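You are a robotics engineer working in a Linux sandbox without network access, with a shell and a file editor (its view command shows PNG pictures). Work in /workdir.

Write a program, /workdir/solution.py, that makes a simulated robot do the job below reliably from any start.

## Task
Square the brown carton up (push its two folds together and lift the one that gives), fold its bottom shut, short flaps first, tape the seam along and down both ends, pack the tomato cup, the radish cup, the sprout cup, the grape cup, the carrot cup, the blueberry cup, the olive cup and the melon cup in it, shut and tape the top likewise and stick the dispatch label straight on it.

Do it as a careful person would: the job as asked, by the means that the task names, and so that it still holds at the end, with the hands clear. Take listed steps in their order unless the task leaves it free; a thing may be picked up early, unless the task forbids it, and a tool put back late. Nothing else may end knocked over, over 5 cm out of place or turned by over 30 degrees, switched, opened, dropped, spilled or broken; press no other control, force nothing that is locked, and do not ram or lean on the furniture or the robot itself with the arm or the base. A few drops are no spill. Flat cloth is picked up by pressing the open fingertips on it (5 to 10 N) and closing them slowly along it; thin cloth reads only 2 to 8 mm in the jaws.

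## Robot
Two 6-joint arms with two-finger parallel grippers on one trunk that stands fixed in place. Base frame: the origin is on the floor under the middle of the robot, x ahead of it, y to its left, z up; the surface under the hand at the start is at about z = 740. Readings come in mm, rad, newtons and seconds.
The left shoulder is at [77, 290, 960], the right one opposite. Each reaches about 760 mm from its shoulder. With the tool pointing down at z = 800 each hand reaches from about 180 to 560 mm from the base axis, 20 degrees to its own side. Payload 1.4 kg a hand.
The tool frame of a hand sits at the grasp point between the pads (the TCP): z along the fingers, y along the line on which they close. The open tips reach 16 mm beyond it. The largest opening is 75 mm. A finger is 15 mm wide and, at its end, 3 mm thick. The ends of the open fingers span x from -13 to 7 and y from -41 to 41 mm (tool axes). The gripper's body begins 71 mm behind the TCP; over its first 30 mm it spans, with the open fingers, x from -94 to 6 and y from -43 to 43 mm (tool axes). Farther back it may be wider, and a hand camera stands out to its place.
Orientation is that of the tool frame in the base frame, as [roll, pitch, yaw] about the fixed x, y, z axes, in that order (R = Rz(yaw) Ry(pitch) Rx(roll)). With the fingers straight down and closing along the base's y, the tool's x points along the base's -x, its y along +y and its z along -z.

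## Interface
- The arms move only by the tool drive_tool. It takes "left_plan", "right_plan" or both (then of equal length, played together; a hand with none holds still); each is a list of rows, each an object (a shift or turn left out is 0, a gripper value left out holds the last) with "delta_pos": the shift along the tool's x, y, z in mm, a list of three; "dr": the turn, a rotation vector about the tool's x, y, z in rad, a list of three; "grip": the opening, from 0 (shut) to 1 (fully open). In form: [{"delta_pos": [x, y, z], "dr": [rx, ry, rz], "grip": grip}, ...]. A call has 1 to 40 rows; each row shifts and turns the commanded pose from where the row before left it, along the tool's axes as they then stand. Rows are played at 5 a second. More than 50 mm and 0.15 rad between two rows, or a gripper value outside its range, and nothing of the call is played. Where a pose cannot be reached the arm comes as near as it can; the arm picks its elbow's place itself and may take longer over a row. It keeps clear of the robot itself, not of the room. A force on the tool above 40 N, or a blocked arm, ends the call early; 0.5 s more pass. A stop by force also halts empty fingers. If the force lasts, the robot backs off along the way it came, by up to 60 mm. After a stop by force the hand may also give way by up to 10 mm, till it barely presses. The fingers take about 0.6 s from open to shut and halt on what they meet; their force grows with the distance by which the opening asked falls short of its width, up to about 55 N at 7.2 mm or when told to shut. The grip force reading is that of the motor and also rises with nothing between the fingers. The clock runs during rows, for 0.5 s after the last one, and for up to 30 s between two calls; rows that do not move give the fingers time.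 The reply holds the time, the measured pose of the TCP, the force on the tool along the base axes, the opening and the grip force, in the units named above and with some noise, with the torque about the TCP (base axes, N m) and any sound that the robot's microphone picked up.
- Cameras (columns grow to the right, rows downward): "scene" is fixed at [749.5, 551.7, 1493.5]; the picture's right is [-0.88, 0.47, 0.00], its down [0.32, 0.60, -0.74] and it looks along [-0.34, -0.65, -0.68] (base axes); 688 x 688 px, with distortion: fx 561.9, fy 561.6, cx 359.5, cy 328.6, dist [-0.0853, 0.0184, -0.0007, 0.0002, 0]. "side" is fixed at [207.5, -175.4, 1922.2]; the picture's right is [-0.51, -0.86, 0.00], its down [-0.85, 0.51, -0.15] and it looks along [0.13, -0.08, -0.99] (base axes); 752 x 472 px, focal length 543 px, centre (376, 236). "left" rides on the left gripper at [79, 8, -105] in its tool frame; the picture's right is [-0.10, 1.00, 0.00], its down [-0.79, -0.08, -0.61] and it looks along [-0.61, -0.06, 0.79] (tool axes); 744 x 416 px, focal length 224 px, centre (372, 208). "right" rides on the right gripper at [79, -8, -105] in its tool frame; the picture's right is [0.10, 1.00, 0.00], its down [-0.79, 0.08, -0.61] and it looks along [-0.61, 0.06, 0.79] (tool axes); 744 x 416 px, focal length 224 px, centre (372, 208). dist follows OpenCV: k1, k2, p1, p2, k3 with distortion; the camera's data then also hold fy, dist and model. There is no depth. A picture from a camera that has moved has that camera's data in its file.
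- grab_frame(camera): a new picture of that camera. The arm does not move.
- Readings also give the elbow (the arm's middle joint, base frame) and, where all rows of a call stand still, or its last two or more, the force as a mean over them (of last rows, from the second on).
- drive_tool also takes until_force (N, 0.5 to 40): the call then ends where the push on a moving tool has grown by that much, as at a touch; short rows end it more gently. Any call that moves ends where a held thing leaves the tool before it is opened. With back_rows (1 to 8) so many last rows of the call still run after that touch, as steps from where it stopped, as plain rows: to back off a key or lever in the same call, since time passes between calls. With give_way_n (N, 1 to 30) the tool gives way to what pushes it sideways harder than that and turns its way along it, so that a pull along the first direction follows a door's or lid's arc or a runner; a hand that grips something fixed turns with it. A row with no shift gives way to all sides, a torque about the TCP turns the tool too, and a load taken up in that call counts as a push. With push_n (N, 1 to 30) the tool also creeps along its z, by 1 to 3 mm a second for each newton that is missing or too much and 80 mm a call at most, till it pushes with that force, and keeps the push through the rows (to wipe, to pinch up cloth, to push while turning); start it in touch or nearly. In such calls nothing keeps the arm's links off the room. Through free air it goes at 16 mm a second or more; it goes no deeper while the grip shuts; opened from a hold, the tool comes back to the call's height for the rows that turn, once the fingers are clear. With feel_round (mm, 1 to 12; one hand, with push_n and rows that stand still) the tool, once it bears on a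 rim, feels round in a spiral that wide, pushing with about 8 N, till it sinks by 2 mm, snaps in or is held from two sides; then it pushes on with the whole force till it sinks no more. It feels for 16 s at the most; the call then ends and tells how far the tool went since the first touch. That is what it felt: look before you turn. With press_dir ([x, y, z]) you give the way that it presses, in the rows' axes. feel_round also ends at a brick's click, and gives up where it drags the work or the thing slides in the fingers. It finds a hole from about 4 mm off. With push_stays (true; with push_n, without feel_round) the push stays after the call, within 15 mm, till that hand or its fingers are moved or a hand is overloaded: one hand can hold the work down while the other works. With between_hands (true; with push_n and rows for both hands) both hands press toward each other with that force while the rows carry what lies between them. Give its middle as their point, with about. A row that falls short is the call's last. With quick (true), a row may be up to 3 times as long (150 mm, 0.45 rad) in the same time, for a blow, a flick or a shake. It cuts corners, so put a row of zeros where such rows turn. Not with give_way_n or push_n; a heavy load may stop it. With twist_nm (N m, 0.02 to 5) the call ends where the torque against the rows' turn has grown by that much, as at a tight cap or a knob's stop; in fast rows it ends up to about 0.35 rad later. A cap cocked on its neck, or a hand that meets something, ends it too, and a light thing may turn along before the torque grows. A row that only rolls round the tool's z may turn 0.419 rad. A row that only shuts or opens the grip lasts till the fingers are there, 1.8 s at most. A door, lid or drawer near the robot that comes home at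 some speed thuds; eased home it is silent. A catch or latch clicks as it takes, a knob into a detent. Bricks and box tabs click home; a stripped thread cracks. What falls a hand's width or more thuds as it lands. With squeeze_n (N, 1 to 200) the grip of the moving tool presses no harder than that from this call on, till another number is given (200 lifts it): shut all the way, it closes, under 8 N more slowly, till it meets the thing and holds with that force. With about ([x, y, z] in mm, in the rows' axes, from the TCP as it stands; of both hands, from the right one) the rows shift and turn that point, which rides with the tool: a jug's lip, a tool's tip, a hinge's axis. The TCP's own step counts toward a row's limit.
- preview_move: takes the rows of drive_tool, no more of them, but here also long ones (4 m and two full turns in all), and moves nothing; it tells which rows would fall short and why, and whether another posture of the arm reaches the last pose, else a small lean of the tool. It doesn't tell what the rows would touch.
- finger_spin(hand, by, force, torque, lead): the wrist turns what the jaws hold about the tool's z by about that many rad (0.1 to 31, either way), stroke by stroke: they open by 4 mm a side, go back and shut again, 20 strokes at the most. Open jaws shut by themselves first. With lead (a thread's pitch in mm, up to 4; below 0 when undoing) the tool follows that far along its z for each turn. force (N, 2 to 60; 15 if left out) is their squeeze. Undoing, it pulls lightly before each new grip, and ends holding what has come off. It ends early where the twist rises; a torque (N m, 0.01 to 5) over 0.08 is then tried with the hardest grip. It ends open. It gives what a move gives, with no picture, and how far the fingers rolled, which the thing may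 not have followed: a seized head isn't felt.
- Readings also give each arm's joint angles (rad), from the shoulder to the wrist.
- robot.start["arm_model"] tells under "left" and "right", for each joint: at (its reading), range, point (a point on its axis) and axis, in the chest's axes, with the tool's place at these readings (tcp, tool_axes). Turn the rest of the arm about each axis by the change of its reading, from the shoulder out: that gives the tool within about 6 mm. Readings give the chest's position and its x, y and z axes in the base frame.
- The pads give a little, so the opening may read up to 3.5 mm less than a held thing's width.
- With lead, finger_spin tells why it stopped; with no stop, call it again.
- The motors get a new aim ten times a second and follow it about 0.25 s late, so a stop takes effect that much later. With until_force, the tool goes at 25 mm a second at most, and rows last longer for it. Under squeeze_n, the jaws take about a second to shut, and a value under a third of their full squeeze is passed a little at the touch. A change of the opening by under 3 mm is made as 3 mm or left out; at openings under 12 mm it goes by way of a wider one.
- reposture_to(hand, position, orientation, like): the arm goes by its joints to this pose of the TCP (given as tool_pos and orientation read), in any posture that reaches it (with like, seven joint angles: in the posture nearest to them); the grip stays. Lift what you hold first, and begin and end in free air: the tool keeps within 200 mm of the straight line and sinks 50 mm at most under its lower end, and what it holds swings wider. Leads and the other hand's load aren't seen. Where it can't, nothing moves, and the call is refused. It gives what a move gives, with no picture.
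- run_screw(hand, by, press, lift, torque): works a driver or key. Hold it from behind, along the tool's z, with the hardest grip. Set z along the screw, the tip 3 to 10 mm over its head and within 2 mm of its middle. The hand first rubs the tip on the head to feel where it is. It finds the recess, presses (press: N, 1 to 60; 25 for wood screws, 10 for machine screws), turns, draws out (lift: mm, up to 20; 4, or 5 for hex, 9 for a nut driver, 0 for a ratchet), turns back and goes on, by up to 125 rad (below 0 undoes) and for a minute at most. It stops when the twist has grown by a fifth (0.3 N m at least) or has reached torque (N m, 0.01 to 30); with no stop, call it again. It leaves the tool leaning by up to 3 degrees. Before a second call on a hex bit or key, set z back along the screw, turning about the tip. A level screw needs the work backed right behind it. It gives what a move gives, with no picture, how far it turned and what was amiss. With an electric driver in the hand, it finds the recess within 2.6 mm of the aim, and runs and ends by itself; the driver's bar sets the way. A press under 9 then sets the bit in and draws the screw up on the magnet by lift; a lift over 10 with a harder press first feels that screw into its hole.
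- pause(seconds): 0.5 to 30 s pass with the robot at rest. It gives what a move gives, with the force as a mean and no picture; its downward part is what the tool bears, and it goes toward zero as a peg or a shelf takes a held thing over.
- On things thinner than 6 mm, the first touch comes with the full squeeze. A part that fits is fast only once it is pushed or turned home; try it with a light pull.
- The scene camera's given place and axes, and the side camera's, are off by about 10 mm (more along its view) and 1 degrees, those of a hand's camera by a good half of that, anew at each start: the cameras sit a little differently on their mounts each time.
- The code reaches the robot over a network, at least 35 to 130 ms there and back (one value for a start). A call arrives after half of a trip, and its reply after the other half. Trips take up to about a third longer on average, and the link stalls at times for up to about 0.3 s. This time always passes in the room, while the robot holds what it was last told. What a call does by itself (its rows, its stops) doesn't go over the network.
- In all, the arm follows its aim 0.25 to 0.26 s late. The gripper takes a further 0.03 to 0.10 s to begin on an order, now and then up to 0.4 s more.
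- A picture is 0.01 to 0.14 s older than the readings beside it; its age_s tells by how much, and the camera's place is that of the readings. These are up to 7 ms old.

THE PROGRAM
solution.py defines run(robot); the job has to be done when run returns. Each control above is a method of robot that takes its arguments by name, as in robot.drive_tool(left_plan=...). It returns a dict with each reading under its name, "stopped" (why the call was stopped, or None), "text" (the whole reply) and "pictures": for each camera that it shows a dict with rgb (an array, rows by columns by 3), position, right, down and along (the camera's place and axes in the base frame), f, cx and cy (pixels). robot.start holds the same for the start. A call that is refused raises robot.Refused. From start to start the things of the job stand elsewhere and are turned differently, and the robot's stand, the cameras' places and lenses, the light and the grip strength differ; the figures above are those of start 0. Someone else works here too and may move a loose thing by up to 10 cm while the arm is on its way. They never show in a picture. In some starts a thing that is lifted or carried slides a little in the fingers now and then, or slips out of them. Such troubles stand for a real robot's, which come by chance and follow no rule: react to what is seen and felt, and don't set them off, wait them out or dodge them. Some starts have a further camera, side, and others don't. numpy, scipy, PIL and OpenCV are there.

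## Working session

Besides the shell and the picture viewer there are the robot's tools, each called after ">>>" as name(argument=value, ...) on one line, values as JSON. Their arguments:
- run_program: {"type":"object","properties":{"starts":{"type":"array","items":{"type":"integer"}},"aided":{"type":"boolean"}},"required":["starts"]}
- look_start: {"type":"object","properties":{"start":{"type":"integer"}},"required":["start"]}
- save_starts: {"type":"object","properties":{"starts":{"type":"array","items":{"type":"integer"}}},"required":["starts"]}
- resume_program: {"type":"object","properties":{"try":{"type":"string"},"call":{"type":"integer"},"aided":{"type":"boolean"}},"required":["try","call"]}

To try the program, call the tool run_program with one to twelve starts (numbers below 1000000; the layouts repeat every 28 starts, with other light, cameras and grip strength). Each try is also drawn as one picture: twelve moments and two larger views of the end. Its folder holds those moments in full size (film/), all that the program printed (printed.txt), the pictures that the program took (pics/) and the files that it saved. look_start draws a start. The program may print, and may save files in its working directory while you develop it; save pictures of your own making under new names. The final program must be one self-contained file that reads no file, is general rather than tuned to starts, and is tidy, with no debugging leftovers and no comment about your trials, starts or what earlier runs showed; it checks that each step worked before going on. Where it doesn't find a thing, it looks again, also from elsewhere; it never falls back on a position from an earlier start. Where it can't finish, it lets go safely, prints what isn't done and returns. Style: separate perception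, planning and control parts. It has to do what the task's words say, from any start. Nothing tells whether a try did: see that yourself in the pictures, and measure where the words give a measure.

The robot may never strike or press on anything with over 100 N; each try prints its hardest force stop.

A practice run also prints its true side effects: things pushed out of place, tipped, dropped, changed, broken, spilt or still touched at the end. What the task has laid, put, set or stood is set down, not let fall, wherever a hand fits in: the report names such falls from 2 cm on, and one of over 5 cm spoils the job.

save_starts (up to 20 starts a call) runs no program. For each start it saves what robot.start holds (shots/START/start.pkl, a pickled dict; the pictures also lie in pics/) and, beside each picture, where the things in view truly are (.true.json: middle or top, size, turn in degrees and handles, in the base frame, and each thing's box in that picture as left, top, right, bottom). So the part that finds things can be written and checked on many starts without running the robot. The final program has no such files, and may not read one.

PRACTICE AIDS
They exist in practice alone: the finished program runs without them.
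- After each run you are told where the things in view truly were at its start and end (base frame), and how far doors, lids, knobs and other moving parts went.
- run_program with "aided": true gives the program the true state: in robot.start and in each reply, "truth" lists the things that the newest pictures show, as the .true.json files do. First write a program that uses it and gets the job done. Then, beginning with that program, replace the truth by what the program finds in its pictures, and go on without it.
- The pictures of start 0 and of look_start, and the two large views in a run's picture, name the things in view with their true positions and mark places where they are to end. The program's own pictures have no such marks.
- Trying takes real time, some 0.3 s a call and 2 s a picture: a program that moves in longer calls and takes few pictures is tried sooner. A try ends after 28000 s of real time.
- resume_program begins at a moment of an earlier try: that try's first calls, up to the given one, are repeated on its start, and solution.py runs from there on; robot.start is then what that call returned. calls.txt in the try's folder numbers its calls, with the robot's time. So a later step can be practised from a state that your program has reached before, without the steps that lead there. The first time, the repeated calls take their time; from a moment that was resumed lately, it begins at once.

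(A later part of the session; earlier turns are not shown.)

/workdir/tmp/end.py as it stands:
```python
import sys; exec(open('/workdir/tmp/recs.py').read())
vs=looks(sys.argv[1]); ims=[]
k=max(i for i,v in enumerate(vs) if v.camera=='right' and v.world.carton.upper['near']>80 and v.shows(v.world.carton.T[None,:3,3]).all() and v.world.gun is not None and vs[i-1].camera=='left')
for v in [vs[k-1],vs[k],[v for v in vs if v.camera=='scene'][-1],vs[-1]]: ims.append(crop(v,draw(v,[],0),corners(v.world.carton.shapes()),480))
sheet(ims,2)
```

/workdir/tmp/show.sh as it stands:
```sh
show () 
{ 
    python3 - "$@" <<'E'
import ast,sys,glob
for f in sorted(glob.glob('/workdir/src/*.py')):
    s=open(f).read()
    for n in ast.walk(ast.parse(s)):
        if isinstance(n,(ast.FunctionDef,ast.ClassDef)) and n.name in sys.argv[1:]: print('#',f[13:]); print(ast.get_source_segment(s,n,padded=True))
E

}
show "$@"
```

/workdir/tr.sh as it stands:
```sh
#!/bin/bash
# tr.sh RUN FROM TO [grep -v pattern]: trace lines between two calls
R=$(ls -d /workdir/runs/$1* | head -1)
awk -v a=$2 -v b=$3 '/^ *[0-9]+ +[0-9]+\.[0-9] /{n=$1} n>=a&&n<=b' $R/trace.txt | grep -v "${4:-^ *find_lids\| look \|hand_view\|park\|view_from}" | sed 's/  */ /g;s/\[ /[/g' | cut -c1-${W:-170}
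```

>>> run_program(starts=[310,312,313,314,315,316,317,318,319,320,321,322], aided=true)

```text
start 310: the program ran to its end; ended at 2251 s after 1143 calls; force stops 0; side effects: none; picture: runs/126_start310/film.png
truly, at the start (base frame, mm): brown carton middle [335.0, -28.0, 742.0], turned -81.0 degrees; tomato cup middle [340.0, 334.0, 770.0], turned -17.0 degrees; brown carton inside top [293.0, -34.0, 828.0], turned -81.0 degrees; radish cup middle [353.0, -586.0, 770.0], turned -72.0 degrees; sprout cup middle [217.0, 186.0, 770.0], turned 101.0 degrees; grape cup middle [202.0, 384.0, 770.0], turned 81.0 degrees; carrot cup middle [437.0, 227.0, 770.0], turned 170.0 degrees; blueberry cup middle [577.0, 217.0, 770.0], turned -52.0 degrees; olive cup middle [496.0, 331.0, 770.0], turned -179.0 degrees; melon cup middle [512.0, 57.0, 770.0], turned -152.0 degrees; dispatch label middle [474.0, -536.0, 815.0], turned -93.0 degrees; brown carton front bottom flap middle [245.0, -42.0, 742.0], turned to 0.0 degrees (shut 90.0, open 0.0); brown carton left bottom flap middle [242.0, -2.0, 749.0], turned to 0.0 degrees (shut 90.0, open 0.0); brown carton left wall middle [329.0, 12.0, 749.0], turned to 2.0 degrees (shut 90.0, open 0.0); brown carton back bottom flap middle [271.0, -210.0, 752.0], turned to 0.0 degrees (shut 90.0, open 0.0); brown carton back wall middle [361.0, -196.0, 752.0], turned to 178.0 degrees (shut 90.0, open 0.0)
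truly, at the end (base frame, mm): brown carton middle [515.0, -75.0, 790.0], turned -83.0 degrees; dispatch label middle [473.0, -79.0, 840.0], turned 7.0 degrees; red tape gun middle [365.0, -395.0, 769.0], turned 10.0 degrees; label feeder middle [499.0, -537.0, 777.0], turned -93.0 degrees
truly, parts that move: brown carton front bottom flap turns from 90 (shut) to 0 (open) degrees: 0 at the start, -2.5 to 90.6 on the way, 90 at the end; brown carton left bottom flap turns from 90 (shut) to 0 (open) degrees: 0 at the start, 0 to 153.3 on the way, 89.7 at the end; brown carton left wall turns from 90 (shut) to 0 (open) degrees: 2 at the start, 2 to 120.4 on the way, 90.7 at the end; brown carton back bottom flap turns from 90 (shut) to 0 (open) degrees: 0 at the start, -6.7 to 90.4 on the way, 90 at the end; brown carton back wall turns from 90 (shut) to 0 (open) degrees: 178 at the start, 45 to 178 on the way, 89.3 at the end; brown carton left top flap turns from 90 (shut) to 0 (open) degrees: 0 at the start, 0 to 106.3 on the way, 89.8 at the end; brown carton front top flap turns from 90 (shut) to 0 (open) degrees: 0 at the start, -0.4 to 90.3 on the way, 90.1 at the end; brown carton back top flap turns from 90 (shut) to 0 (open) degrees: 0 at the start, -2.9 to 90.3 on the way, 90 at the end
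[survey 59]  84 207.0 lift_cup:2512     stopped in row 4 (left hand): the held thing left the tool; 
Trouble: the melon has slipped out of the left hand
[ready_gun 152] [square_up 257] [stand_up 272] [seal_bottom 452] [turn_over 481] 528 1080.1 lift_cup:2512    stopped in row 4 (right hand): the held thing left the tool;
Trouble: the radish has slipped out of the right hand
560 1132.8 lift_cup:2512    stopped in row 4 (right hand): the held thing left the tool;
Trouble: the radish has slipped out of the right hand
635 1252.2 lift_cup:2512    stopped in row 5 (left hand): the held thing left the tool; 
Trouble: the sprout has slipped out of the left hand
[pack 826] [seal_top 1097] [gun_back 1113] [label 1143]

start 312: the program ran to its end; ended at 1915 s after 972 calls; force stops 0; side effects: none; picture: runs/126_start312/film.png
truly, at the start (base frame, mm): brown carton middle [372.0, 69.0, 742.0], turned -72.0 degrees; tomato cup middle [337.0, 268.0, 770.0], turned -91.0 degrees; brown carton inside top [332.0, 56.0, 828.0], turned -72.0 degrees; radish cup middle [393.0, -614.0, 770.0], turned 80.0 degrees; sprout cup middle [598.0, 48.0, 770.0], turned 148.0 degrees; grape cup middle [428.0, 281.0, 770.0], turned -70.0 degrees; carrot cup middle [594.0, 182.0, 770.0], turned 6.0 degrees; blueberry cup middle [533.0, 268.0, 770.0], turned -3.0 degrees; olive cup middle [631.0, -93.0, 770.0], turned 164.0 degrees; melon cup middle [515.0, 412.0, 770.0], turned 177.0 degrees; dispatch label middle [522.0, -605.0, 815.0], turned -103.0 degrees; brown carton back bottom flap middle [339.0, -121.0, 752.0], turned to 0.0 degrees (shut 90.0, open 0.0); brown carton right bottom flap middle [355.0, -158.0, 745.0], turned to -0.0 degrees (shut 90.0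, open 0.0); brown carton front bottom flap middle [286.0, 40.0, 742.0], turned to 0.0 degrees (shut 90.0, open 0.0); brown carton back wall middle [426.0, -93.0, 752.0], turned to 178.0 degrees (shut 90.0, open 0.0); brown carton left bottom flap middle [277.0, 79.0, 749.0], turned to 0.0 degrees (shut 90.0, open 0.0)
truly, at the end (base frame, mm): brown carton middle [510.0, -76.0, 790.0], turned -83.0 degrees; dispatch label middle [465.0, -82.0, 840.0], turned 7.0 degrees; red tape gun middle [454.0, -444.0, 769.0], turned 9.0 degrees
truly, parts that move: brown carton back bottom flap turns from 90 (shut) to 0 (open) degrees: 0 at the start, -9.8 to 90.3 on the way, 90 at the end; brown carton right bottom flap turns from 90 (shut) to 0 (open) degrees: -0 at the start, -0 to 159.5 on the way, 89.7 at the end; brown carton front bottom flap turns from 90 (shut) to 0 (open) degrees: 0 at the start, -5.9 to 90.6 on the way, 90.1 at the end; brown carton back wall turns from 90 (shut) to 0 (open) degrees: 178 at the start, 45 to 178 on the way, 90.4 at the end; brown carton left bottom flap turns from 90 (shut) to 0 (open) degrees: 0 at the start, 0 to 151.4 on the way, 89.7 at the end; brown carton left wall turns from 90 (shut) to 0 (open) degrees: 2 at the start, 2 to 120 on the way, 89.6 at the end; brown carton left top flap turns from 90 (shut) to 0 (open) degrees: 0 at the start, -0.5 to 107.3 on the way, 89.8 at the end; brown carton front top flap turns from 90 (shut) to 0 (open) degrees: 0 at the start, 0 to 90.3 on the way, 90.1 at the end
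[survey 58] [ready_gun 157] [square_up 240] [stand_up 254] [seal_bottom 430] [turn_over 459] [pack 701] [seal_top 924] [gun_back 941] [label 972]

start 313: the program ran to its end; ended at 1971 s after 932 calls; force stops 0; side effects: none; picture: runs/126_start313/film.png
truly, at the start (base frame, mm): brown carton middle [366.0, 56.0, 742.0], turned -105.0 degrees; tomato cup middle [211.0, 199.0, 770.0], turned -89.0 degrees; brown carton inside top [326.0, 67.0, 828.0], turned -105.0 degrees; radish cup middle [240.0, -665.0, 770.0], turned -138.0 degrees; sprout cup middle [317.0, 260.0, 770.0], turned 127.0 degrees; grape cup middle [232.0, 356.0, 770.0], turned 128.0 degrees; carrot cup middle [565.0, -40.0, 770.0], turned -180.0 degrees; blueberry cup middle [604.0, 282.0, 770.0], turned 138.0 degrees; olive cup middle [500.0, 235.0, 770.0], turned 29.0 degrees; melon cup middle [632.0, 164.0, 770.0], turned 107.0 degrees; dispatch label middle [388.0, -623.0, 815.0], turned -72.0 degrees; brown carton back bottom flap middle [234.0, -84.0, 752.0], turned to 0.0 degrees (shut 90.0, open 0.0); brown carton back wall middle [322.0, -108.0, 752.0], turned to 178.0 degrees (shut 90.0, open 0.0); brown carton left bottom flap middle [292.0, 118.0, 749.0], turned to 0.0 degrees (shut 90.0, open 0.0); brown carton left wall middle [377.0, 95.0, 749.0], turned to 2.0 degrees (shut 90.0, open 0.0); brown carton front bottom flap middle [278.0, 80.0, 742.0], turned to 0.0 degrees (shut 90.0, open 0.0)
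truly, at the end (base frame, mm): brown carton middle [514.0, -245.0, 790.0], turned -92.0 degrees; dispatch label middle [473.0, -245.0, 840.0], turned -2.0 degrees; red tape gun middle [355.0, -442.0, 769.0], turned 11.0 degrees; label feeder middle [413.0, -615.0, 777.0], turned -72.0 degrees; brown carton right wall middle [423.0, -368.0, 790.0], turned to 90.4 degrees (shut 90.0, open 0.0); brown carton right top flap middle [425.0, -325.0, 834.0], turned to 89.9 degrees (shut 90.0, open 0.0); brown carton back wall middle [340.0, -238.0, 790.0], turned to 89.6 degrees (shut 90.0, open 0.0); brown carton back top flap middle [384.0, -240.0, 838.0], turned to 89.8 degrees (shut 90.0, open 0.0)
truly, parts that move: brown carton back bottom flap turns from 90 (shut) to 0 (open) degrees: 0 at the start, -10.9 to 90.4 on the way, 90 at the end; brown carton back wall turns from 90 (shut) to 0 (open) degrees: 178 at the start, 45 to 178 on the way, 89.6 at the end; brown carton left bottom flap turns from 90 (shut) to 0 (open) degrees: 0 at the start, 0 to 153.2 on the way, 89.7 at the end; brown carton left wall turns from 90 (shut) to 0 (open) degrees: 2 at the start, 2 to 119.7 on the way, 90.4 at the end; brown carton front bottom flap turns from 90 (shut) to 0 (open) degrees: 0 at the start, 0 to 90.6 on the way, 90 at the end; brown carton back top flap turns from 90 (shut) to 0 (open) degrees: 0 at the start, -1.2 to 90.3 on the way, 89.8 at the end; brown carton left top flap turns from 90 (shut) to 0 (open) degrees: 0 at the start, -1.1 to 107.3 on the way, 89.9 at the end; brown carton front top flap turns from 90 (shut) to 0 (open) degrees: 0 at the start, 0 to 90.3 on the way, 90.1 at the end
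[survey 58] [ready_gun 107] [square_up 189] [stand_up 203] [seal_bottom 381] [turn_over 410] [pack 667] [seal_top 887] [gun_back 904] [label 932]

start 314: the program ran to its end; ended at 2063 s after 985 calls; force stops 0; side effects: none; picture: runs/126_start314/film.png
truly, at the start (base frame, mm): brown carton middle [361.0, -87.0, 742.0], turned -87.0 degrees; tomato cup middle [366.0, 153.0, 770.0], turned 28.0 degrees; brown carton inside top [319.0, -89.0, 828.0], turned -87.0 degrees; radish cup middle [344.0, -699.0, 770.0], turned -45.0 degrees; sprout cup middle [366.0, 324.0, 770.0], turned 116.0 degrees; grape cup middle [507.0, 253.0, 770.0], turned -99.0 degrees; carrot cup middle [658.0, 9.0, 770.0], turned 137.0 degrees; blueberry cup middle [715.0, 200.0, 770.0], turned 132.0 degrees; olive cup middle [701.0, 111.0, 770.0], turned 71.0 degrees; melon cup middle [567.0, 117.0, 770.0], turned -6.0 degrees; dispatch label middle [518.0, -643.0, 815.0], turned -85.0 degrees; brown carton back bottom flap middle [279.0, -262.0, 752.0], turned to 0.0 degrees (shut 90.0, open 0.0); brown carton front bottom flap middle [270.0, -92.0, 742.0], turned to 0.0 degrees (shut 90.0, open 0.0); brown carton back wall middle [370.0, -257.0, 752.0], turned to 178.0 degrees (shut 90.0, open 0.0); brown carton left bottom flap middle [271.0, -52.0, 749.0], turned to 0.0 degrees (shut 90.0, open 0.0); brown carton left wall middle [359.0, -47.0, 749.0], turned to 2.0 degrees (shut 90.0, open 0.0)
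truly, at the end (base frame, mm): brown carton middle [508.0, -69.0, 790.0], turned -81.0 degrees; dispatch label middle [467.0, -68.0, 840.0], turned 9.0 degrees; red tape gun middle [456.0, -491.0, 769.0], turned 10.0 degrees
truly, parts that move: brown carton back bottom flap turns from 90 (shut) to 0 (open) degrees: 0 at the start, -8.1 to 90.4 on the way, 90 at the end; brown carton front bottom flap turns from 90 (shut) to 0 (open) degrees: 0 at the start, -4.3 to 90.6 on the way, 90 at the end; brown carton back wall turns from 90 (shut) to 0 (open) degrees: 178 at the start, 45 to 178 on the way, 89.4 at the end; brown carton left bottom flap turns from 90 (shut) to 0 (open) degrees: 0 at the start, 0 to 157.7 on the way, 89.7 at the end; brown carton left wall turns from 90 (shut) to 0 (open) degrees: 2 at the start, 2 to 118.6 on the way, 90.6 at the end; brown carton right bottom flap turns from 90 (shut) to 0 (open) degrees: -0 at the start, -0 to 152.7 on the way, 89.7 at the end; brown carton right wall turns from 90 (shut) to 0 (open) degrees: 2 at the start, 2 to 135 on the way, 90.6 at the end; brown carton left top flap turns from 90 (shut) to 0 (open) degrees: 0 at the start, -1.5 to 107.3 on the way, 89.8 at the end
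[survey 58] [ready_gun 109] [square_up 195] [stand_up 209] [seal_bottom 389] [turn_over 418] [pack 717] [seal_top 937] [gun_back 955] [label 985]

start 315: the program ran to its end; ended at 2084 s after 1083 calls; force stops 0; side effects: none; picture: runs/126_start315/film.png
truly, at the start (base frame, mm): tomato cup middle [454.0, 291.0, 770.0], turned -24.0 degrees; brown carton inside top [391.0, 84.0, 828.0], turned -88.0 degrees; radish cup middle [301.0, -511.0, 770.0], turned 147.0 degrees; sprout cup middle [309.0, 308.0, 770.0], turned 41.0 degrees; grape cup middle [739.0, 357.0, 770.0], turned -164.0 degrees; carrot cup middle [420.0, 378.0, 770.0], turned 70.0 degrees; blueberry cup middle [635.0, 218.0, 770.0], turned -166.0 degrees; olive cup middle [609.0, 304.0, 770.0], turned 56.0 degrees; melon cup middle [724.0, 228.0, 770.0], turned -132.0 degrees; dispatch label middle [490.0, -489.0, 815.0], turned -86.0 degrees; brown carton back bottom flap middle [348.0, -88.0, 752.0], turned to 0.0 degrees (shut 90.0, open 0.0); brown carton left bottom flap middle [344.0, 122.0, 749.0], turned to 0.0 degrees (shut 90.0, open 0.0); brown carton left wall middle [431.0, 125.0, 749.0], turned to 2.0 degrees (shut 90.0, open 0.0); brown carton right bottom flap middle [354.0, -128.0, 745.0], turned to -0.0 degrees (shut 90.0, open 0.0); brown carton front bottom flap middle [342.0, 82.0, 742.0], turned to 0.0 degrees (shut 90.0, open 0.0); brown carton back wall middle [440.0, -85.0, 752.0], turned to 178.0 degrees (shut 90.0, open 0.0)
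truly, at the end (base frame, mm): brown carton middle [526.0, -86.0, 790.0], turned -85.0 degrees; dispatch label middle [488.0, -91.0, 840.0], turned 5.0 degrees; key fob middle [305.0, -895.0, 748.0], turned -78.0 degrees; label feeder middle [516.0, -487.0, 777.0], turned -86.0 degrees
truly, parts that move: brown carton back bottom flap turns from 90 (shut) to 0 (open) degrees: 0 at the start, -8.2 to 90.4 on the way, 90 at the end; brown carton left bottom flap turns from 90 (shut) to 0 (open) degrees: 0 at the start, 0 to 153.5 on the way, 89.7 at the end; brown carton left wall turns from 90 (shut) to 0 (open) degrees: 2 at the start, 2 to 116.1 on the way, 90 at the end; brown carton right bottom flap turns from 90 (shut) to 0 (open) degrees: -0 at the start, -0 to 150.9 on the way, 89.7 at the end; brown carton front bottom flap turns from 90 (shut) to 0 (open) degrees: 0 at the start, -1.5 to 90.5 on the way, 90 at the end; brown carton back wall turns from 90 (shut) to 0 (open) degrees: 178 at the start, 45 to 178 on the way, 90 at the end; brown carton right wall turns from 90 (shut) to 0 (open) degrees: 2 at the start, 2 to 135 on the way, 90 at the end; brown carton left top flap turns from 90 (shut) to 0 (open) degrees: 0 at the start, -0.5 to 107.3 on the way, 89.7 at the end
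[survey 58] [ready_gun 107] [square_up 186] [stand_up 200] [seal_bottom 391] [turn_over 420] 689 1304.7 lower_into_car:2 stopped in row 1 (left hand): the held thing left the tool; 
Trouble: the melon has slipped out of the left hand
[pack 750] Trouble: the tape gun has slid in the fingers
[seal_top 1033] [gun_back 1052] [label 1083]

start 316: the program ran to its end; ended at 1908 s after 970 calls; force stops 0; side effects: none; picture: runs/126_start316/film.png
truly, at the start (base frame, mm): brown carton middle [409.0, 49.0, 742.0], turned -76.0 degrees; tomato cup middle [371.0, 306.0, 770.0], turned -105.0 degrees; brown carton inside top [368.0, 39.0, 828.0], turned -76.0 degrees; radish cup middle [346.0, -505.0, 770.0], turned 162.0 degrees; sprout cup middle [265.0, 454.0, 770.0], turned 172.0 degrees; grape cup middle [276.0, 249.0, 770.0], turned 7.0 degrees; carrot cup middle [493.0, 305.0, 770.0], turned 127.0 degrees; blueberry cup middle [439.0, 463.0, 770.0], turned 61.0 degrees; olive cup middle [611.0, -8.0, 770.0], turned -152.0 degrees; melon cup middle [704.0, 359.0, 770.0], turned -4.0 degrees; dispatch label middle [513.0, -480.0, 815.0], turned -88.0 degrees; red tape gun middle [404.0, -341.0, 769.0], turned 10.0 degrees; brown carton left bottom flap middle [314.0, 66.0, 749.0], turned to 0.0 degrees (shut 90.0, open 0.0); brown carton left wall middle [399.0, 88.0, 749.0], turned to 2.0 degrees (shut 90.0, open 0.0); label feeder middle [539.0, -479.0, 777.0], turned -88.0 degrees; brown carton front bottom flap middle [320.0, 27.0, 742.0], turned to 0.0 degrees (shut 90.0, open 0.0)
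truly, at the end (base frame, mm): brown carton middle [521.0, -78.0, 790.0], turned -86.0 degrees; dispatch label middle [477.0, -76.0, 840.0], turned 4.0 degrees; red tape gun middle [403.0, -343.0, 769.0], turned 11.0 degrees; key fob middle [255.0, -895.0, 748.0], turned -78.0 degrees
truly, parts that move: brown carton left bottom flap turns from 90 (shut) to 0 (open) degrees: 0 at the start, 0 to 159 on the way, 89.7 at the end; brown carton left wall turns from 90 (shut) to 0 (open) degrees: 2 at the start, 2 to 120.2 on the way, 89.1 at the end; brown carton front bottom flap turns from 90 (shut) to 0 (open) degrees: 0 at the start, -4.5 to 90.6 on the way, 90.1 at the end; brown carton right bottom flap turns from 90 (shut) to 0 (open) degrees: -0 at the start, -0 to 148.5 on the way, 89.7 at the end; brown carton back bottom flap turns from 90 (shut) to 0 (open) degrees: 0 at the start, -9.7 to 90.4 on the way, 90 at the end; brown carton back wall turns from 90 (shut) to 0 (open) degrees: 178 at the start, 45 to 178 on the way, 90.9 at the end; brown carton left top flap turns from 90 (shut) to 0 (open) degrees: 0 at the start, -0.1 to 107.3 on the way, 89.8 at the end; brown carton front top flap turns from 90 (shut) to 0 (open) degrees: 0 at the start, -1.1 to 90.3 on the way, 90.1 at the end
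[survey 59]  89 217.7 lift_gun:2657     stopped in row 5 (right hand): the held thing left the tool;
Trouble: the tape gun has slipped out of the right hand
[ready_gun 108] [square_up 191] [stand_up 206] [seal_bottom 383] [turn_over 412] [pack 674] [seal_top 923] [gun_back 940] [label 970]

start 317: the program ran to its end; ended at 906 s after 419 calls; force stops 0; side effects: none; picture: runs/126_start317/film.png
truly, at the start (base frame, mm): brown carton middle [458.0, 63.0, 742.0], turned -113.0 degrees; tomato cup middle [482.0, 371.0, 770.0], turned 51.0 degrees; brown carton inside top [419.0, 79.0, 828.0], turned -113.0 degrees; radish cup middle [332.0, -514.0, 770.0], turned -168.0 degrees; sprout cup middle [376.0, 298.0, 770.0], turned -93.0 degrees; grape cup middle [384.0, 392.0, 770.0], turned 114.0 degrees; carrot cup middle [576.0, 261.0, 770.0], turned 0.0 degrees; blueberry cup middle [666.0, 238.0, 770.0], turned -51.0 degrees; olive cup middle [629.0, 66.0, 770.0], turned -99.0 degrees; melon cup middle [755.0, 394.0, 770.0], turned -133.0 degrees; dispatch label middle [603.0, -493.0, 815.0], turned -119.0 degrees; brown carton back bottom flap middle [308.0, -58.0, 752.0], turned to 0.0 degrees (shut 90.0, open 0.0); brown carton right bottom flap middle [296.0, -97.0, 745.0], turned to -0.0 degrees (shut 90.0, open 0.0); brown carton back wall middle [392.0, -94.0, 752.0], turned to 178.0 degrees (shut 90.0, open 0.0); brown carton front bottom flap middle [374.0, 98.0, 742.0], turned to 0.0 degrees (shut 90.0, open 0.0); brown carton left bottom flap middle [393.0, 134.0, 749.0], turned to 0.0 degrees (shut 90.0, open 0.0)
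truly, at the end (base frame, mm): brown carton middle [638.0, -73.0, 874.0], turned 90.0 degrees; tomato cup middle [482.0, 371.0, 770.0], turned 51.0 degrees; brown carton inside top [552.0, -73.0, 916.0], turned 90.0 degrees; radish cup middle [332.0, -514.0, 770.0], turned -168.0 degrees; sprout cup middle [376.0, 298.0, 770.0], turned -93.0 degrees; grape cup middle [384.0, 392.0, 770.0], turned 114.0 degrees; carrot cup middle [576.0, 261.0, 770.0], turned 0.0 degrees; blueberry cup middle [666.0, 238.0, 770.0], turned -51.0 degrees; olive cup middle [474.0, 275.0, 770.0], turned -51.0 degrees; melon cup middle [755.0, 394.0, 770.0], turned -133.0 degrees; dispatch label middle [603.0, -493.0, 815.0], turned -119.0 degrees; brown carton right bottom flap middle [554.0, 8.0, 916.0], turned to 93.1 degrees (shut 90.0, open 0.0); brown carton left bottom flap middle [549.0, -160.0, 917.0], turned to 91.6 degrees (shut 90.0, open 0.0); brown carton back bottom flap middle [508.0, -79.0, 922.0], turned to 90.3 degrees (shut 90.0, open 0.0); brown carton left wall middle [550.0, -203.0, 874.0], turned to 92.1 degrees (shut 90.0, open 0.0); brown carton right wall middle [552.0, 51.0, 874.0], turned to 92.1 degrees (shut 90.0, open 0.0)
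truly, parts that move: brown carton back bottom flap turns from 90 (shut) to 0 (open) degrees: 0 at the start, -7.6 to 90.3 on the way, 90.3 at the end; brown carton right bottom flap turns from 90 (shut) to 0 (open) degrees: -0 at the start, -0 to 154.4 on the way, 93.1 at the end; brown carton back wall turns from 90 (shut) to 0 (open) degrees: 178 at the start, 45 to 178 on the way, 87.9 at the end; brown carton front bottom flap turns from 90 (shut) to 0 (open) degrees: 0 at the start, -5.1 to 90.5 on the way, 90.2 at the end; brown carton left bottom flap turns from 90 (shut) to 0 (open) degrees: 0 at the start, 0 to 151.7 on the way, 91.6 at the end; brown carton left wall turns from 90 (shut) to 0 (open) degrees: 2 at the start, 2 to 120.2 on the way, 92.1 at the end; brown carton left top flap turns from 90 (shut) to 0 (open) degrees: 0 at the start, 0 to 3 on the way, 1 at the end; brown carton front top flap turns from 90 (shut) to 0 (open) degrees: 0 at the start, 0 to 0.2 on the way, 0.2 at the end
[survey 58] [ready_gun 93] [square_up 177] [stand_up 195] [seal_bottom 371] Trouble: the carton's flap is not in the fingers
Trouble: the carton's flap is not in the fingers
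Trouble: the carton's flap is not in the fingers
FAILED in turn_over call 419 the carton does not turn as it should

start 318: the program ran to its end; ended at 481 s after 249 calls; force stops 1, the hardest at 54 N; side effects: none; picture: runs/126_start318/film.png
truly, at the start (base frame, mm): tomato cup middle [374.0, 297.0, 770.0], turned 28.0 degrees; brown carton inside top [443.0, 65.0, 828.0], turned -90.0 degrees; radish cup middle [534.0, -580.0, 770.0], turned 1.0 degrees; sprout cup middle [373.0, 399.0, 770.0], turned 3.0 degrees; grape cup middle [672.0, 159.0, 770.0], turned 95.0 degrees; carrot cup middle [452.0, 387.0, 770.0], turned 155.0 degrees; blueberry cup middle [649.0, 358.0, 770.0], turned -7.0 degrees; olive cup middle [700.0, 28.0, 770.0], turned -163.0 degrees; melon cup middle [806.0, 327.0, 770.0], turned -148.0 degrees; dispatch label middle [560.0, -475.0, 815.0], turned -90.0 degrees; brown carton left bottom flap middle [398.0, 105.0, 749.0], turned to 0.0 degrees (shut 90.0, open 0.0); brown carton back bottom flap middle [394.0, -105.0, 752.0], turned to 0.0 degrees (shut 90.0, open 0.0); brown carton front bottom flap middle [394.0, 65.0, 742.0], turned to 0.0 degrees (shut 90.0, open 0.0); brown carton right bottom flap middle [398.0, -145.0, 745.0], turned to -0.0 degrees (shut 90.0, open 0.0); brown carton left wall middle [485.0, 105.0, 749.0], turned to 2.0 degrees (shut 90.0, open 0.0); brown carton back wall middle [485.0, -105.0, 752.0], turned to 178.0 degrees (shut 90.0, open 0.0)
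truly, at the end (base frame, mm): brown carton middle [352.0, 277.0, 858.0], turned -89.0 degrees; radish cup middle [534.0, -580.0, 770.0], turned 1.0 degrees; sprout cup middle [373.0, 399.0, 770.0], turned 3.0 degrees; grape cup middle [672.0, 159.0, 770.0], turned 95.0 degrees; carrot cup middle [452.0, 387.0, 770.0], turned 155.0 degrees; blueberry cup middle [649.0, 358.0, 770.0], turned -7.0 degrees; olive cup middle [700.0, 28.0, 770.0], turned -163.0 degrees; melon cup middle [806.0, 327.0, 770.0], turned -148.0 degrees; dispatch label middle [560.0, -475.0, 815.0], turned -90.0 degrees; brown carton left bottom flap middle [266.0, 236.0, 979.0], turned to -2.7 degrees (shut 90.0, open 0.0); brown carton left wall middle [353.0, 238.0, 977.0], turned to 67.6 degrees (shut 90.0, open 0.0); brown carton left top flap middle [441.0, 240.0, 977.0], turned to -0.7 degrees (shut 90.0, open 0.0); brown carton back bottom flap middle [265.0, 96.0, 862.0], turned to -8.1 degrees (shut 90.0, open 0.0); brown carton back wall middle [356.0, 104.0, 860.0], turned to 112.4 degrees (shut 90.0, open 0.0); brown carton back top flap middle [447.0, 106.0, 860.0], turned to 0.8 degrees (shut 90.0, open 0.0); brown carton front bottom flap middle [261.0, 277.0, 857.0], turned to -3.6 degrees (shut 90.0, open 0.0)
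truly, parts that move: brown carton left bottom flap turns from 90 (shut) to 0 (open) degrees: 0 at the start, -15.6 to 2.2 on the way, -2.7 at the end; brown carton back bottom flap turns from 90 (shut) to 0 (open) degrees: 0 at the start, -20.8 to 15.1 on the way, -8.1 at the end; brown carton front bottom flap turns from 90 (shut) to 0 (open) degrees: 0 at the start, -16.1 to 0 on the way, -3.6 at the end; brown carton right bottom flap turns from 90 (shut) to 0 (open) degrees: -0 at the start, -0 to 61.4 on the way, 20 at the end; brown carton left wall turns from 90 (shut) to 0 (open) degrees: 2 at the start, 2 to 117.6 on the way, 67.6 at the end; brown carton back wall turns from 90 (shut) to 0 (open) degrees: 178 at the start, 45 to 178 on the way, 112.4 at the end; brown carton right wall turns from 90 (shut) to 0 (open) degrees: 2 at the start, 2 to 135 on the way, 41.5 at the end; brown carton left top flap turns from 90 (shut) to 0 (open) degrees: 0 at the start, -0.7 to 3.2 on the way, -0.7 at the end
[survey 59] [ready_gun 79] [square_up 187] [stand_up 204] 223 423.3 press_through:284 stopped in row 5 (left hand): the held thing left the tool; 
225 426.2 press_through:284 stopped in row 3 (left hand): the held thing left the tool; 
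231 433.1 press_through:284 stopped in row 3 (left hand): the force on the tool passed i
Trouble: stopped in row 3 (left hand): the force on the tool passed its limit at 54 N (the readings are from after the stop)
232 434.9 withdraw:2169     stopped in row 4 (left hand): the held thing left the tool; 
FAILED in seal_bottom call 249 the carton is not as it should be

start 319: the program ran to its end; ended at 1902 s after 933 calls; force stops 0; side effects: none; picture: runs/126_start319/film.png
truly, at the start (base frame, mm): brown carton middle [435.0, 65.0, 742.0], turned -90.0 degrees; tomato cup middle [408.0, 251.0, 770.0], turned 72.0 degrees; brown carton inside top [393.0, 65.0, 828.0], turned -90.0 degrees; radish cup middle [323.0, -532.0, 770.0], turned 174.0 degrees; sprout cup middle [404.0, 373.0, 770.0], turned 97.0 degrees; grape cup middle [504.0, 273.0, 770.0], turned 157.0 degrees; carrot cup middle [660.0, 352.0, 770.0], turned 110.0 degrees; blueberry cup middle [569.0, 384.0, 770.0], turned 164.0 degrees; olive cup middle [620.0, 210.0, 770.0], turned -94.0 degrees; melon cup middle [778.0, 278.0, 770.0], turned -145.0 degrees; dispatch label middle [510.0, -475.0, 815.0], turned -90.0 degrees; brown carton back bottom flap middle [344.0, -105.0, 752.0], turned to 0.0 degrees (shut 90.0, open 0.0); brown carton front bottom flap middle [344.0, 65.0, 742.0], turned to 0.0 degrees (shut 90.0, open 0.0); brown carton back wall middle [435.0, -105.0, 752.0], turned to 178.0 degrees (shut 90.0, open 0.0); brown carton left bottom flap middle [348.0, 105.0, 749.0], turned to 0.0 degrees (shut 90.0, open 0.0); brown carton left wall middle [435.0, 105.0, 749.0], turned to 2.0 degrees (shut 90.0, open 0.0)
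truly, at the end (base frame, mm): brown carton middle [514.0, -72.0, 790.0], turned -83.0 degrees; dispatch label middle [469.0, -78.0, 840.0], turned 8.0 degrees; key fob middle [305.0, -895.0, 748.0], turned -78.0 degrees
truly, parts that move: brown carton back bottom flap turns from 90 (shut) to 0 (open) degrees: 0 at the start, -8 to 90.3 on the way, 90 at the end; brown carton front bottom flap turns from 90 (shut) to 0 (open) degrees: 0 at the start, -5.1 to 90.6 on the way, 90 at the end; brown carton back wall turns from 90 (shut) to 0 (open) degrees: 178 at the start, 45 to 178 on the way, 89.6 at the end; brown carton left bottom flap turns from 90 (shut) to 0 (open) degrees: 0 at the start, 0 to 150.6 on the way, 89.7 at the end; brown carton left wall turns from 90 (shut) to 0 (open) degrees: 2 at the start, 2 to 118.5 on the way, 90.4 at the end; brown carton left top flap turns from 90 (shut) to 0 (open) degrees: 0 at the start, -0.1 to 107.3 on the way, 89.8 at the end; brown carton front top flap turns from 90 (shut) to 0 (open) degrees: 0 at the start, 0 to 90.3 on the way, 90 at the end; brown carton right bottom flap turns from 90 (shut) to 0 (open) degrees: -0 at the start, -0 to 157 on the way, 89.7 at the end
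[survey 58] [ready_gun 108] [square_up 167] [stand_up 181] [seal_bottom 360] [turn_over 389] 596 1225.1 lift_cup:2512    stopped in row 5 (left hand): the held thing left the tool; 
Trouble: the olive has slipped out of the left hand
[pack 667] [seal_top 887] [gun_back 905] [label 933]

start 320: the program ran to its end; ended at 1951 s after 994 calls; force stops 0; side effects: none; picture: runs/126_start320/film.png
truly, at the start (base frame, mm): brown carton middle [380.0, -8.0, 742.0], turned -83.0 degrees; tomato cup middle [366.0, 196.0, 770.0], turned 55.0 degrees; brown carton inside top [339.0, -13.0, 828.0], turned -83.0 degrees; radish cup middle [343.0, -566.0, 770.0], turned -57.0 degrees; sprout cup middle [381.0, 369.0, 770.0], turned -176.0 degrees; grape cup middle [516.0, 225.0, 770.0], turned 151.0 degrees; carrot cup middle [597.0, 56.0, 770.0], turned -44.0 degrees; blueberry cup middle [586.0, 311.0, 770.0], turned 161.0 degrees; olive cup middle [476.0, 363.0, 770.0], turned -5.0 degrees; melon cup middle [676.0, 225.0, 770.0], turned 137.0 degrees; dispatch label middle [551.0, -537.0, 815.0], turned -84.0 degrees; brown carton back bottom flap middle [312.0, -188.0, 752.0], turned to 0.0 degrees (shut 90.0, open 0.0); brown carton back wall middle [402.0, -176.0, 752.0], turned to 178.0 degrees (shut 90.0, open 0.0); brown carton front bottom flap middle [290.0, -19.0, 742.0], turned to 0.0 degrees (shut 90.0, open 0.0); brown carton left bottom flap middle [289.0, 21.0, 749.0], turned to 0.0 degrees (shut 90.0, open 0.0); brown carton left wall middle [375.0, 32.0, 749.0], turned to 2.0 degrees (shut 90.0, open 0.0)
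truly, at the end (base frame, mm): brown carton middle [513.0, -76.0, 790.0], turned -83.0 degrees; dispatch label middle [473.0, -81.0, 840.0], turned 7.0 degrees; red tape gun middle [453.0, -393.0, 769.0], turned 9.0 degrees
truly, parts that move: brown carton back bottom flap turns from 90 (shut) to 0 (open) degrees: 0 at the start, -8.7 to 90.4 on the way, 90 at the end; brown carton back wall turns from 90 (shut) to 0 (open) degrees: 178 at the start, 45 to 178 on the way, 89.2 at the end; brown carton front bottom flap turns from 90 (shut) to 0 (open) degrees: 0 at the start, -4.9 to 90.4 on the way, 90 at the end; brown carton left bottom flap turns from 90 (shut) to 0 (open) degrees: 0 at the start, 0 to 160 on the way, 89.7 at the end; brown carton left wall turns from 90 (shut) to 0 (open) degrees: 2 at the start, 2 to 120.3 on the way, 90.8 at the end; brown carton left top flap turns from 90 (shut) to 0 (open) degrees: 0 at the start, -0.5 to 107.3 on the way, 89.7 at the end; brown carton front top flap turns from 90 (shut) to 0 (open) degrees: 0 at the start, 0 to 90.3 on the way, 90 at the end; brown carton right bottom flap turns from 90 (shut) to 0 (open) degrees: -0 at the start, -0 to 148.8 on the way, 89.7 at the end
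[survey 58] [ready_gun 139] [square_up 222] [stand_up 236] [seal_bottom 426] [turn_over 455] [pack 713] [seal_top 947] [gun_back 965] [label 994]

start 321: the program ran to its end; ended at 1897 s after 952 calls; force stops 0; side effects: none; picture: runs/126_start321/film.png
truly, at the start (base frame, mm): brown carton middle [335.0, 65.0, 742.0], turned -90.0 degrees; tomato cup middle [226.0, 351.0, 770.0], turned -24.0 degrees; brown carton inside top [293.0, 65.0, 828.0], turned -90.0 degrees; radish cup middle [275.0, -515.0, 770.0], turned 91.0 degrees; sprout cup middle [516.0, 184.0, 770.0], turned -35.0 degrees; grape cup middle [370.0, 261.0, 770.0], turned -164.0 degrees; carrot cup middle [389.0, 447.0, 770.0], turned -98.0 degrees; blueberry cup middle [536.0, 405.0, 770.0], turned -48.0 degrees; olive cup middle [553.0, 101.0, 770.0], turned 94.0 degrees; melon cup middle [624.0, 394.0, 770.0], turned -179.0 degrees; dispatch label middle [410.0, -475.0, 815.0], turned -90.0 degrees; red tape gun middle [354.0, -341.0, 769.0], turned 10.0 degrees; label feeder middle [436.0, -475.0, 777.0], turned -90.0 degrees; brown carton right wall middle [335.0, -145.0, 745.0], turned to 2.0 degrees (shut 90.0, open 0.0); brown carton right bottom flap middle [248.0, -145.0, 745.0], turned to -0.0 degrees (shut 90.0, open 0.0); brown carton right top flap middle [422.0, -145.0, 745.0], turned to -0.0 degrees (shut 90.0, open 0.0)
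truly, at the end (base frame, mm): brown carton middle [494.0, 26.0, 790.0], turned -77.0 degrees; dispatch label middle [451.0, 20.0, 840.0], turned 13.0 degrees; label feeder middle [436.0, -475.0, 777.0], turned -90.0 degrees; red tape gun middle [351.0, -345.0, 769.0], turned 9.0 degrees; key fob middle [205.0, -895.0, 748.0], turned -78.0 degrees
truly, parts that move: brown carton right wall turns from 90 (shut) to 0 (open) degrees: 2 at the start, 2 to 135 on the way, 90.7 at the end; brown carton right bottom flap turns from 90 (shut) to 0 (open) degrees: -0 at the start, -0 to 147.7 on the way, 89.7 at the end; brown carton right top flap turns from 90 (shut) to 0 (open) degrees: -0 at the start, -0.6 to 107.3 on the way, 89.7 at the end; brown carton left wall turns from 90 (shut) to 0 (open) degrees: 2 at the start, 2 to 118.9 on the way, 90.7 at the end; brown carton left bottom flap turns from 90 (shut) to 0 (open) degrees: 0 at the start, 0 to 160.7 on the way, 89.7 at the end; brown carton left top flap turns from 90 (shut) to 0 (open) degrees: 0 at the start, -0.4 to 107.3 on the way, 89.7 at the end; brown carton front bottom flap turns from 90 (shut) to 0 (open) degrees: 0 at the start, -7 to 90.3 on the way, 90 at the end; brown carton front top flap turns from 90 (shut) to 0 (open) degrees: 0 at the start, 0 to 90.3 on the way, 90 at the end
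[survey 58]  84 206.1 lift_cup:2512     stopped in row 5 (left hand): the held thing left the tool; 
Trouble: the grape has slipped out of the left hand
[ready_gun 150] [square_up 236] [stand_up 250] [seal_bottom 427] [turn_over 456] [pack 683] [seal_top 904] [gun_back 921] [label 952]

start 322: the program ran to its end; ended at 2013 s after 971 calls; force stops 0; side effects: none; picture: runs/126_start322/film.png
truly, at the start (base frame, mm): brown carton middle [422.0, -26.0, 742.0], turned -87.0 degrees; tomato cup middle [322.0, 164.0, 770.0], turned -125.0 degrees; brown carton inside top [380.0, -28.0, 828.0], turned -87.0 degrees; radish cup middle [346.0, -678.0, 770.0], turned 64.0 degrees; sprout cup middle [429.0, 283.0, 770.0], turned -127.0 degrees; grape cup middle [609.0, 172.0, 770.0], turned 0.0 degrees; carrot cup middle [658.0, 95.0, 770.0], turned 22.0 degrees; blueberry cup middle [474.0, 153.0, 770.0], turned -14.0 degrees; olive cup middle [524.0, 340.0, 770.0], turned -137.0 degrees; melon cup middle [634.0, -96.0, 770.0], turned 47.0 degrees; dispatch label middle [493.0, -660.0, 815.0], turned -93.0 degrees; brown carton back bottom flap middle [339.0, -200.0, 752.0], turned to 0.0 degrees (shut 90.0, open 0.0); brown carton right bottom flap middle [345.0, -240.0, 745.0], turned to -0.0 degrees (shut 90.0, open 0.0); brown carton left bottom flap middle [333.0, 10.0, 749.0], turned to 0.0 degrees (shut 90.0, open 0.0); brown carton back wall middle [430.0, -196.0, 752.0], turned to 178.0 degrees (shut 90.0, open 0.0); brown carton front bottom flap middle [331.0, -30.0, 742.0], turned to 0.0 degrees (shut 90.0, open 0.0)
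truly, at the end (base frame, mm): brown carton middle [517.0, -67.0, 790.0], turned -82.0 degrees; dispatch label middle [474.0, -72.0, 840.0], turned 8.0 degrees; red tape gun middle [452.0, -494.0, 769.0], turned 10.0 degrees
truly, parts that move: brown carton back bottom flap turns from 90 (shut) to 0 (open) degrees: 0 at the start, -7.6 to 90.4 on the way, 90 at the end; brown carton right bottom flap turns from 90 (shut) to 0 (open) degrees: -0 at the start, -0 to 150.3 on the way, 89.7 at the end; brown carton left bottom flap turns from 90 (shut) to 0 (open) degrees: 0 at the start, 0 to 160.5 on the way, 89.7 at the end; brown carton back wall turns from 90 (shut) to 0 (open) degrees: 178 at the start, 45 to 178 on the way, 89.2 at the end; brown carton front bottom flap turns from 90 (shut) to 0 (open) degrees: 0 at the start, -7.8 to 90.4 on the way, 90 at the end; brown carton right wall turns from 90 (shut) to 0 (open) degrees: 2 at the start, 2 to 135 on the way, 90.8 at the end; brown carton left wall turns from 90 (shut) to 0 (open) degrees: 2 at the start, 2 to 117.8 on the way, 90.8 at the end; brown carton left top flap turns from 90 (shut) to 0 (open) degrees: 0 at the start, -0.8 to 107.3 on the way, 89.7 at the end
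[survey 59] [ready_gun 138] [square_up 199] [stand_up 213] [seal_bottom 391] [turn_over 420] 660 1353.8 lift_cup:2512    stopped in row 4 (left hand): the held thing left the tool; 
Trouble: the melon has slipped out of the left hand
[pack 704] [seal_top 924] [gun_back 941] [label 971]
```

```bash
cd /workdir && W=170 ./tr.sh 126_start317 368 395; python3 tmp/end.py 126; grep -h "hub iou" runs/126*/trace.txt | awk '{print $NF}' | tr '\n' ' '
```

```text
 fit_carton 0.92 at [410. -81. 874.] yaw -87 pitch 0 roll 0 skew 92 up [92, 92, 89, 89] low [0, 0, 0, 0]
 true at [408. -81. 874.] yaw -87 pitch -0 roll 0 skew 92 up [93, 92, 90, 90] low [0, 0, 0, 0]
 tape_cover [1.0, 1.0]
 ===== turn_over
372 795.9 come_to:2792 L[370 103 1098] e[-1 1 -1] a0 F[0 0 1] o0.0 
373 799.4 come_to:2792 L[335 82 863] e[-1 -1 -2] a0 F[2 0 -5] o0.0 
374 800.6 come_to:2792 R[372 -261 997] e[1 2 0] a0 F[-1 0 0] o0.0 
375 806.4 come_to:2792 R[358 -249 866] e[0 3 -1] a1 F[-3 2 2] o0.0 
376 807.4 come_to:2793 L[334 65 864] e[-3 -1 -1] a0 F[-1 2 5] o0.0 R[356 -232 865] e[-1 2 -1] a0 F[2 -3 -3] o0.0 
377 808.6 lay_down:2804 L[336 59 865] e[1 4 -2] a1 F[-4 18 4] o0.0 R[358 -227 863] e[3 -4 -6] a3 F[4 -19 -3] o0.0 
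378 817.2 lay_down:2805 L[375 54 931] e[-6 -3 12] a4 F[-5 1 8] o0.0 R[396 -220 922] e[-1 2 1] a0 F[-5 2 2] o0.0 
379 819.4 lay_down:2805 L[405 53 926] e[-13 -5 30] a10 F[-8 8 18] o0.0 R[435 -221 898] e[0 -1 1] a1 F[-5 -3 2] o0.0 
380 820.8 come_off:2796 L[407 79 925] e[-14 -7 32] a11 F[-5 -1 17] o0.0 R[435 -246 897] e[-1 2 2] a0 F[-4 4 2] o0.0 
 fit_carton 0.91 at [476. -55. 829.] yaw -96 pitch 90 roll 0 skew 89 up [2, 0, 2, -2] low [92, 92, 89, 89]
 true at [432. -51. 874.] yaw -96 pitch 180 roll -0 skew 88 up [2, 1, 2, -2] low [93, 92, 90, 90]
388 849.0 stand_up:2776 L[309 -31 927] e[-1 1 -1] a0 F[-1 -1 1] o54.4 
389 850.6 stand_up:2777 L[366 -49 923] e[-2 0 1] a1 F[-3 4 2] o54.4 
390 852.0 stand_up:2778 L[367 -50 921] e[-1 0 -1] a0 F[0 -2 0] o0.0 
391 854.6 withdraw:2169 L[366 -51 1008] e[-1 -1 -3] a0 F[1 0 -4] o0.0 
21720 21444 23362 21497 17606 17207 14966 15938 25922 26247 25650 26505 21038 20635 23007 21897 21654 21402 21809 20202 19880 17176 17170 16474 16971 28585 28671 27469 27112 26294 26661 14859 14999 15802 17472 29247 27605 28814 27249 18946 18697 18567 17832 Traceback (most recent call last):
  File "/workdir/tmp/end.py", line 3, in <module>
    k=max(i for i,v in enumerate(vs) if v.camera=='right' and v.world.carton.upper['near']>80 and v.shows(v.world.carton.T[None,:3,3]).all() and v.world.gun is not None and vs[i-1].camera=='left')
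  File "/workdir/tmp/end.py", line 3, in <genexpr>
    k=max(i for i,v in enumerate(vs) if v.camera=='right' and v.world.carton.upper['near']>80 and v.shows(v.world.carton.T[None,:3,3]).all() and v.world.gun is not None and vs[i-1].camera=='left')
                                                              ^^^^^^^^^^^^^^^^^^^^
AttributeError: 'NoneType' object has no attribute 'upper'
```

View /workdir/tmp/m.png

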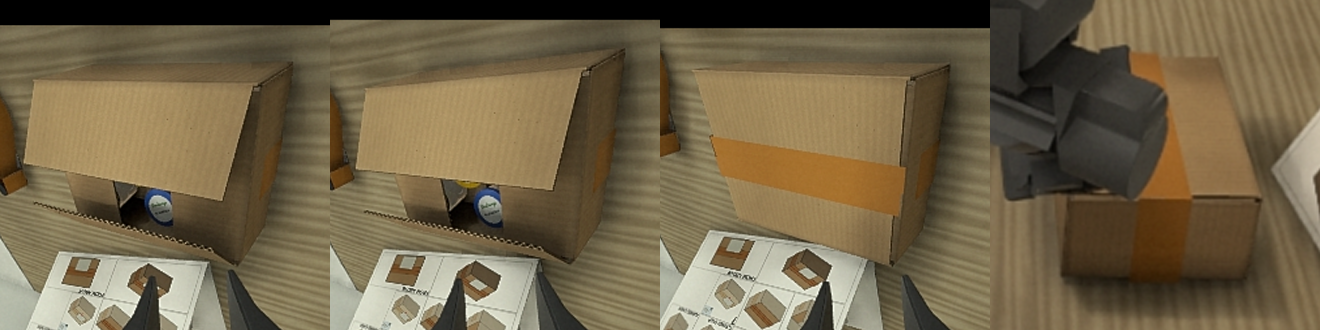

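```bash
cd /workdir && bash tmp/show.sh plan_lay_down | cut -c1-170; cat tmp/end.py; for s in 316 319; do grep -h "lay_down\|come_off" runs/126_start$s/trace.txt | grep -B1 -A3 "lay_down:2804" | cut -c1-150; done; ls runs/126_start317/ runs/126_start317/film | head -60 | tr '\n' ' '
```

```text
# 54_carton_moves.py
def plan_lay_down(kins, carton, room, goal):
    """The touches by which both hands lift the standing carton beside its middle, so that it swings over between
    their tips, and lay it at the goal."""
    last = carton.but(goal).set_down().T
    tilted = [last @ about([0, HALF_WIDTH + BOARD, -HALF_HEIGHT - FLAP], X, angle) for angle in (45, 30, 15, 0)]
    path = [carton.T, shifted(carton.T, Z * 35), shifted(tilted[0], Z * 8), *tilted]

    def touches(p):
        return [[end_pinch(C, hand, [0, *p[:2]], *p[2 + 2 * k:4 + 2 * k]) for k, hand in enumerate(HANDS)] for C in path]

    def trouble(p):
        stations, values = touches(p), []
        for k, hand in enumerate(HANDS):
            first, top, end = (stations[n][k] for n in (0, 2, -1))
            values.append(max(strain(kins[hand], T, room, hand_balls(hand, 0))[0]
                              for T in (first.off(30), first.T, top.T, end.T, end.off(30))))
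        beyond = np.maximum(0, np.abs(p - [-50, 0, 45, 20, 45, 20]) - [12, 24, 90, 5, 90, 5]).sum()
        return max(values) + 0.3 * min(values) + beyond / 4 + (p[0] + p[1]) / 130

    seeds = [(-45, up, left, 23, right, 23) for up in (0, 20) for left in (25, 45, 65) for right in (45, 70)]
    return touches(minimise(trouble, seeds, (5, 8, 10, 2, 10, 2), rounds=16)[0])
import sys; exec(open('/workdir/tmp/recs.py').read())
vs=looks(sys.argv[1]); ims=[]
k=max(i for i,v in enumerate(vs) if v.camera=='right' and v.world.carton.upper['near']>80 and v.shows(v.world.carton.T[None,:3,3]).all() and v.world.gun is not None and vs[i-1].camera=='left')
for v in [vs[k-1],vs[k],[v for v in vs if v.camera=='scene'][-1],vs[-1]]: ims.append(crop(v,draw(v,[],0),corners(v.world.carton.shapes()),480))
sheet(ims,2)
329 660.7 come_off:2796    L[451  84 905] e[-2  0 -6] a0 F[4 0 0] o0.0 R[ 352 -254  914] e[-1  0  1] a0 F[-3  2  0] o0.0 
389 792.6 lay_down:2804    L[349  61 886] e[ 0  5 -4] a0 F[-2 15  2] o0.0 R[ 354 -230  893] e[ 2 -6 -3] a2 F[  2 -15  -3] o0.0 
390 801.2 lay_down:2805    L[430  62 916] e[ 8  5 11] a4 F[ 0 10  8] o0.0 R[ 439 -227  907] e[-1 -7 -4] a2 F[-4 -8  2] o0.0 
391 802.8 lay_down:2805    L[447  64 882] e[ 3  6 -5] a2 F[-4 10  3] o0.0 R[ 463 -225  889] e[ 0 -6 -3] a2 F[-5 -7  1] o0.0 
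392 804.2 come_off:2796    L[446  88 881] e[-1  0 -4] a0 F[ 3 -1 -4] o0.0 R[ 465 -248  893] e[0 0 3] a0 F[-5  3  2] o0.0 
304 640.2 come_off:2796    L[461  97 901] e[-1  1 -2] a0 F[-4 -2  0] o0.0 R[ 353 -253  913] e[ 1  0 -1] a0 F[-4  2 -1] o0.0 
366 783.6 lay_down:2804    L[336  56 895] e[ 0  4 -1] a1 F[-2 16  6] o0.0 R[ 364 -230  893] e[ 1 -4 -6] a2 F[  2 -13  -2] o0.0 
367 792.3 lay_down:2805    L[439  62 914] e[11  4 11] a4 F[-2  8  7] o0.0 R[ 447 -224  899] e[ 1 -5 -7] a3 F[-4 -6  1] o0.0 
368 793.7 lay_down:2805    L[454  62 886] e[ 7  4 -2] a3 F[-4 10  3] o0.0 R[ 465 -224  884] e[ 1 -6 -7] a2 F[-6 -6  2] o0.0 
369 795.1 come_off:2796    L[450  86 886] e[ 0 -1  0] a0 F[ 3 -2 -4] o0.0 R[ 467 -246  888] e[ 0  1 -1] a0 F[-4  3  1] o0.0 
runs/126_start317/: calls.txt ck_177_square_up.pkl ck_195_stand_up.pkl ck_371_seal_bottom.pkl ck_58_survey.pkl ck_93_ready_gun.pkl film film.png looks.pkl moments.pkl pics printed.txt solution.py trace.txt  runs/126_start317/film: 00_0s.png 01_47s.png 02_111s.png 03_191s.png 04_261s.png 05_352s.png 06_449s.png 07_635s.png 08_673s.png 09_781s.png 10_861s.png 11_906s.png 
```

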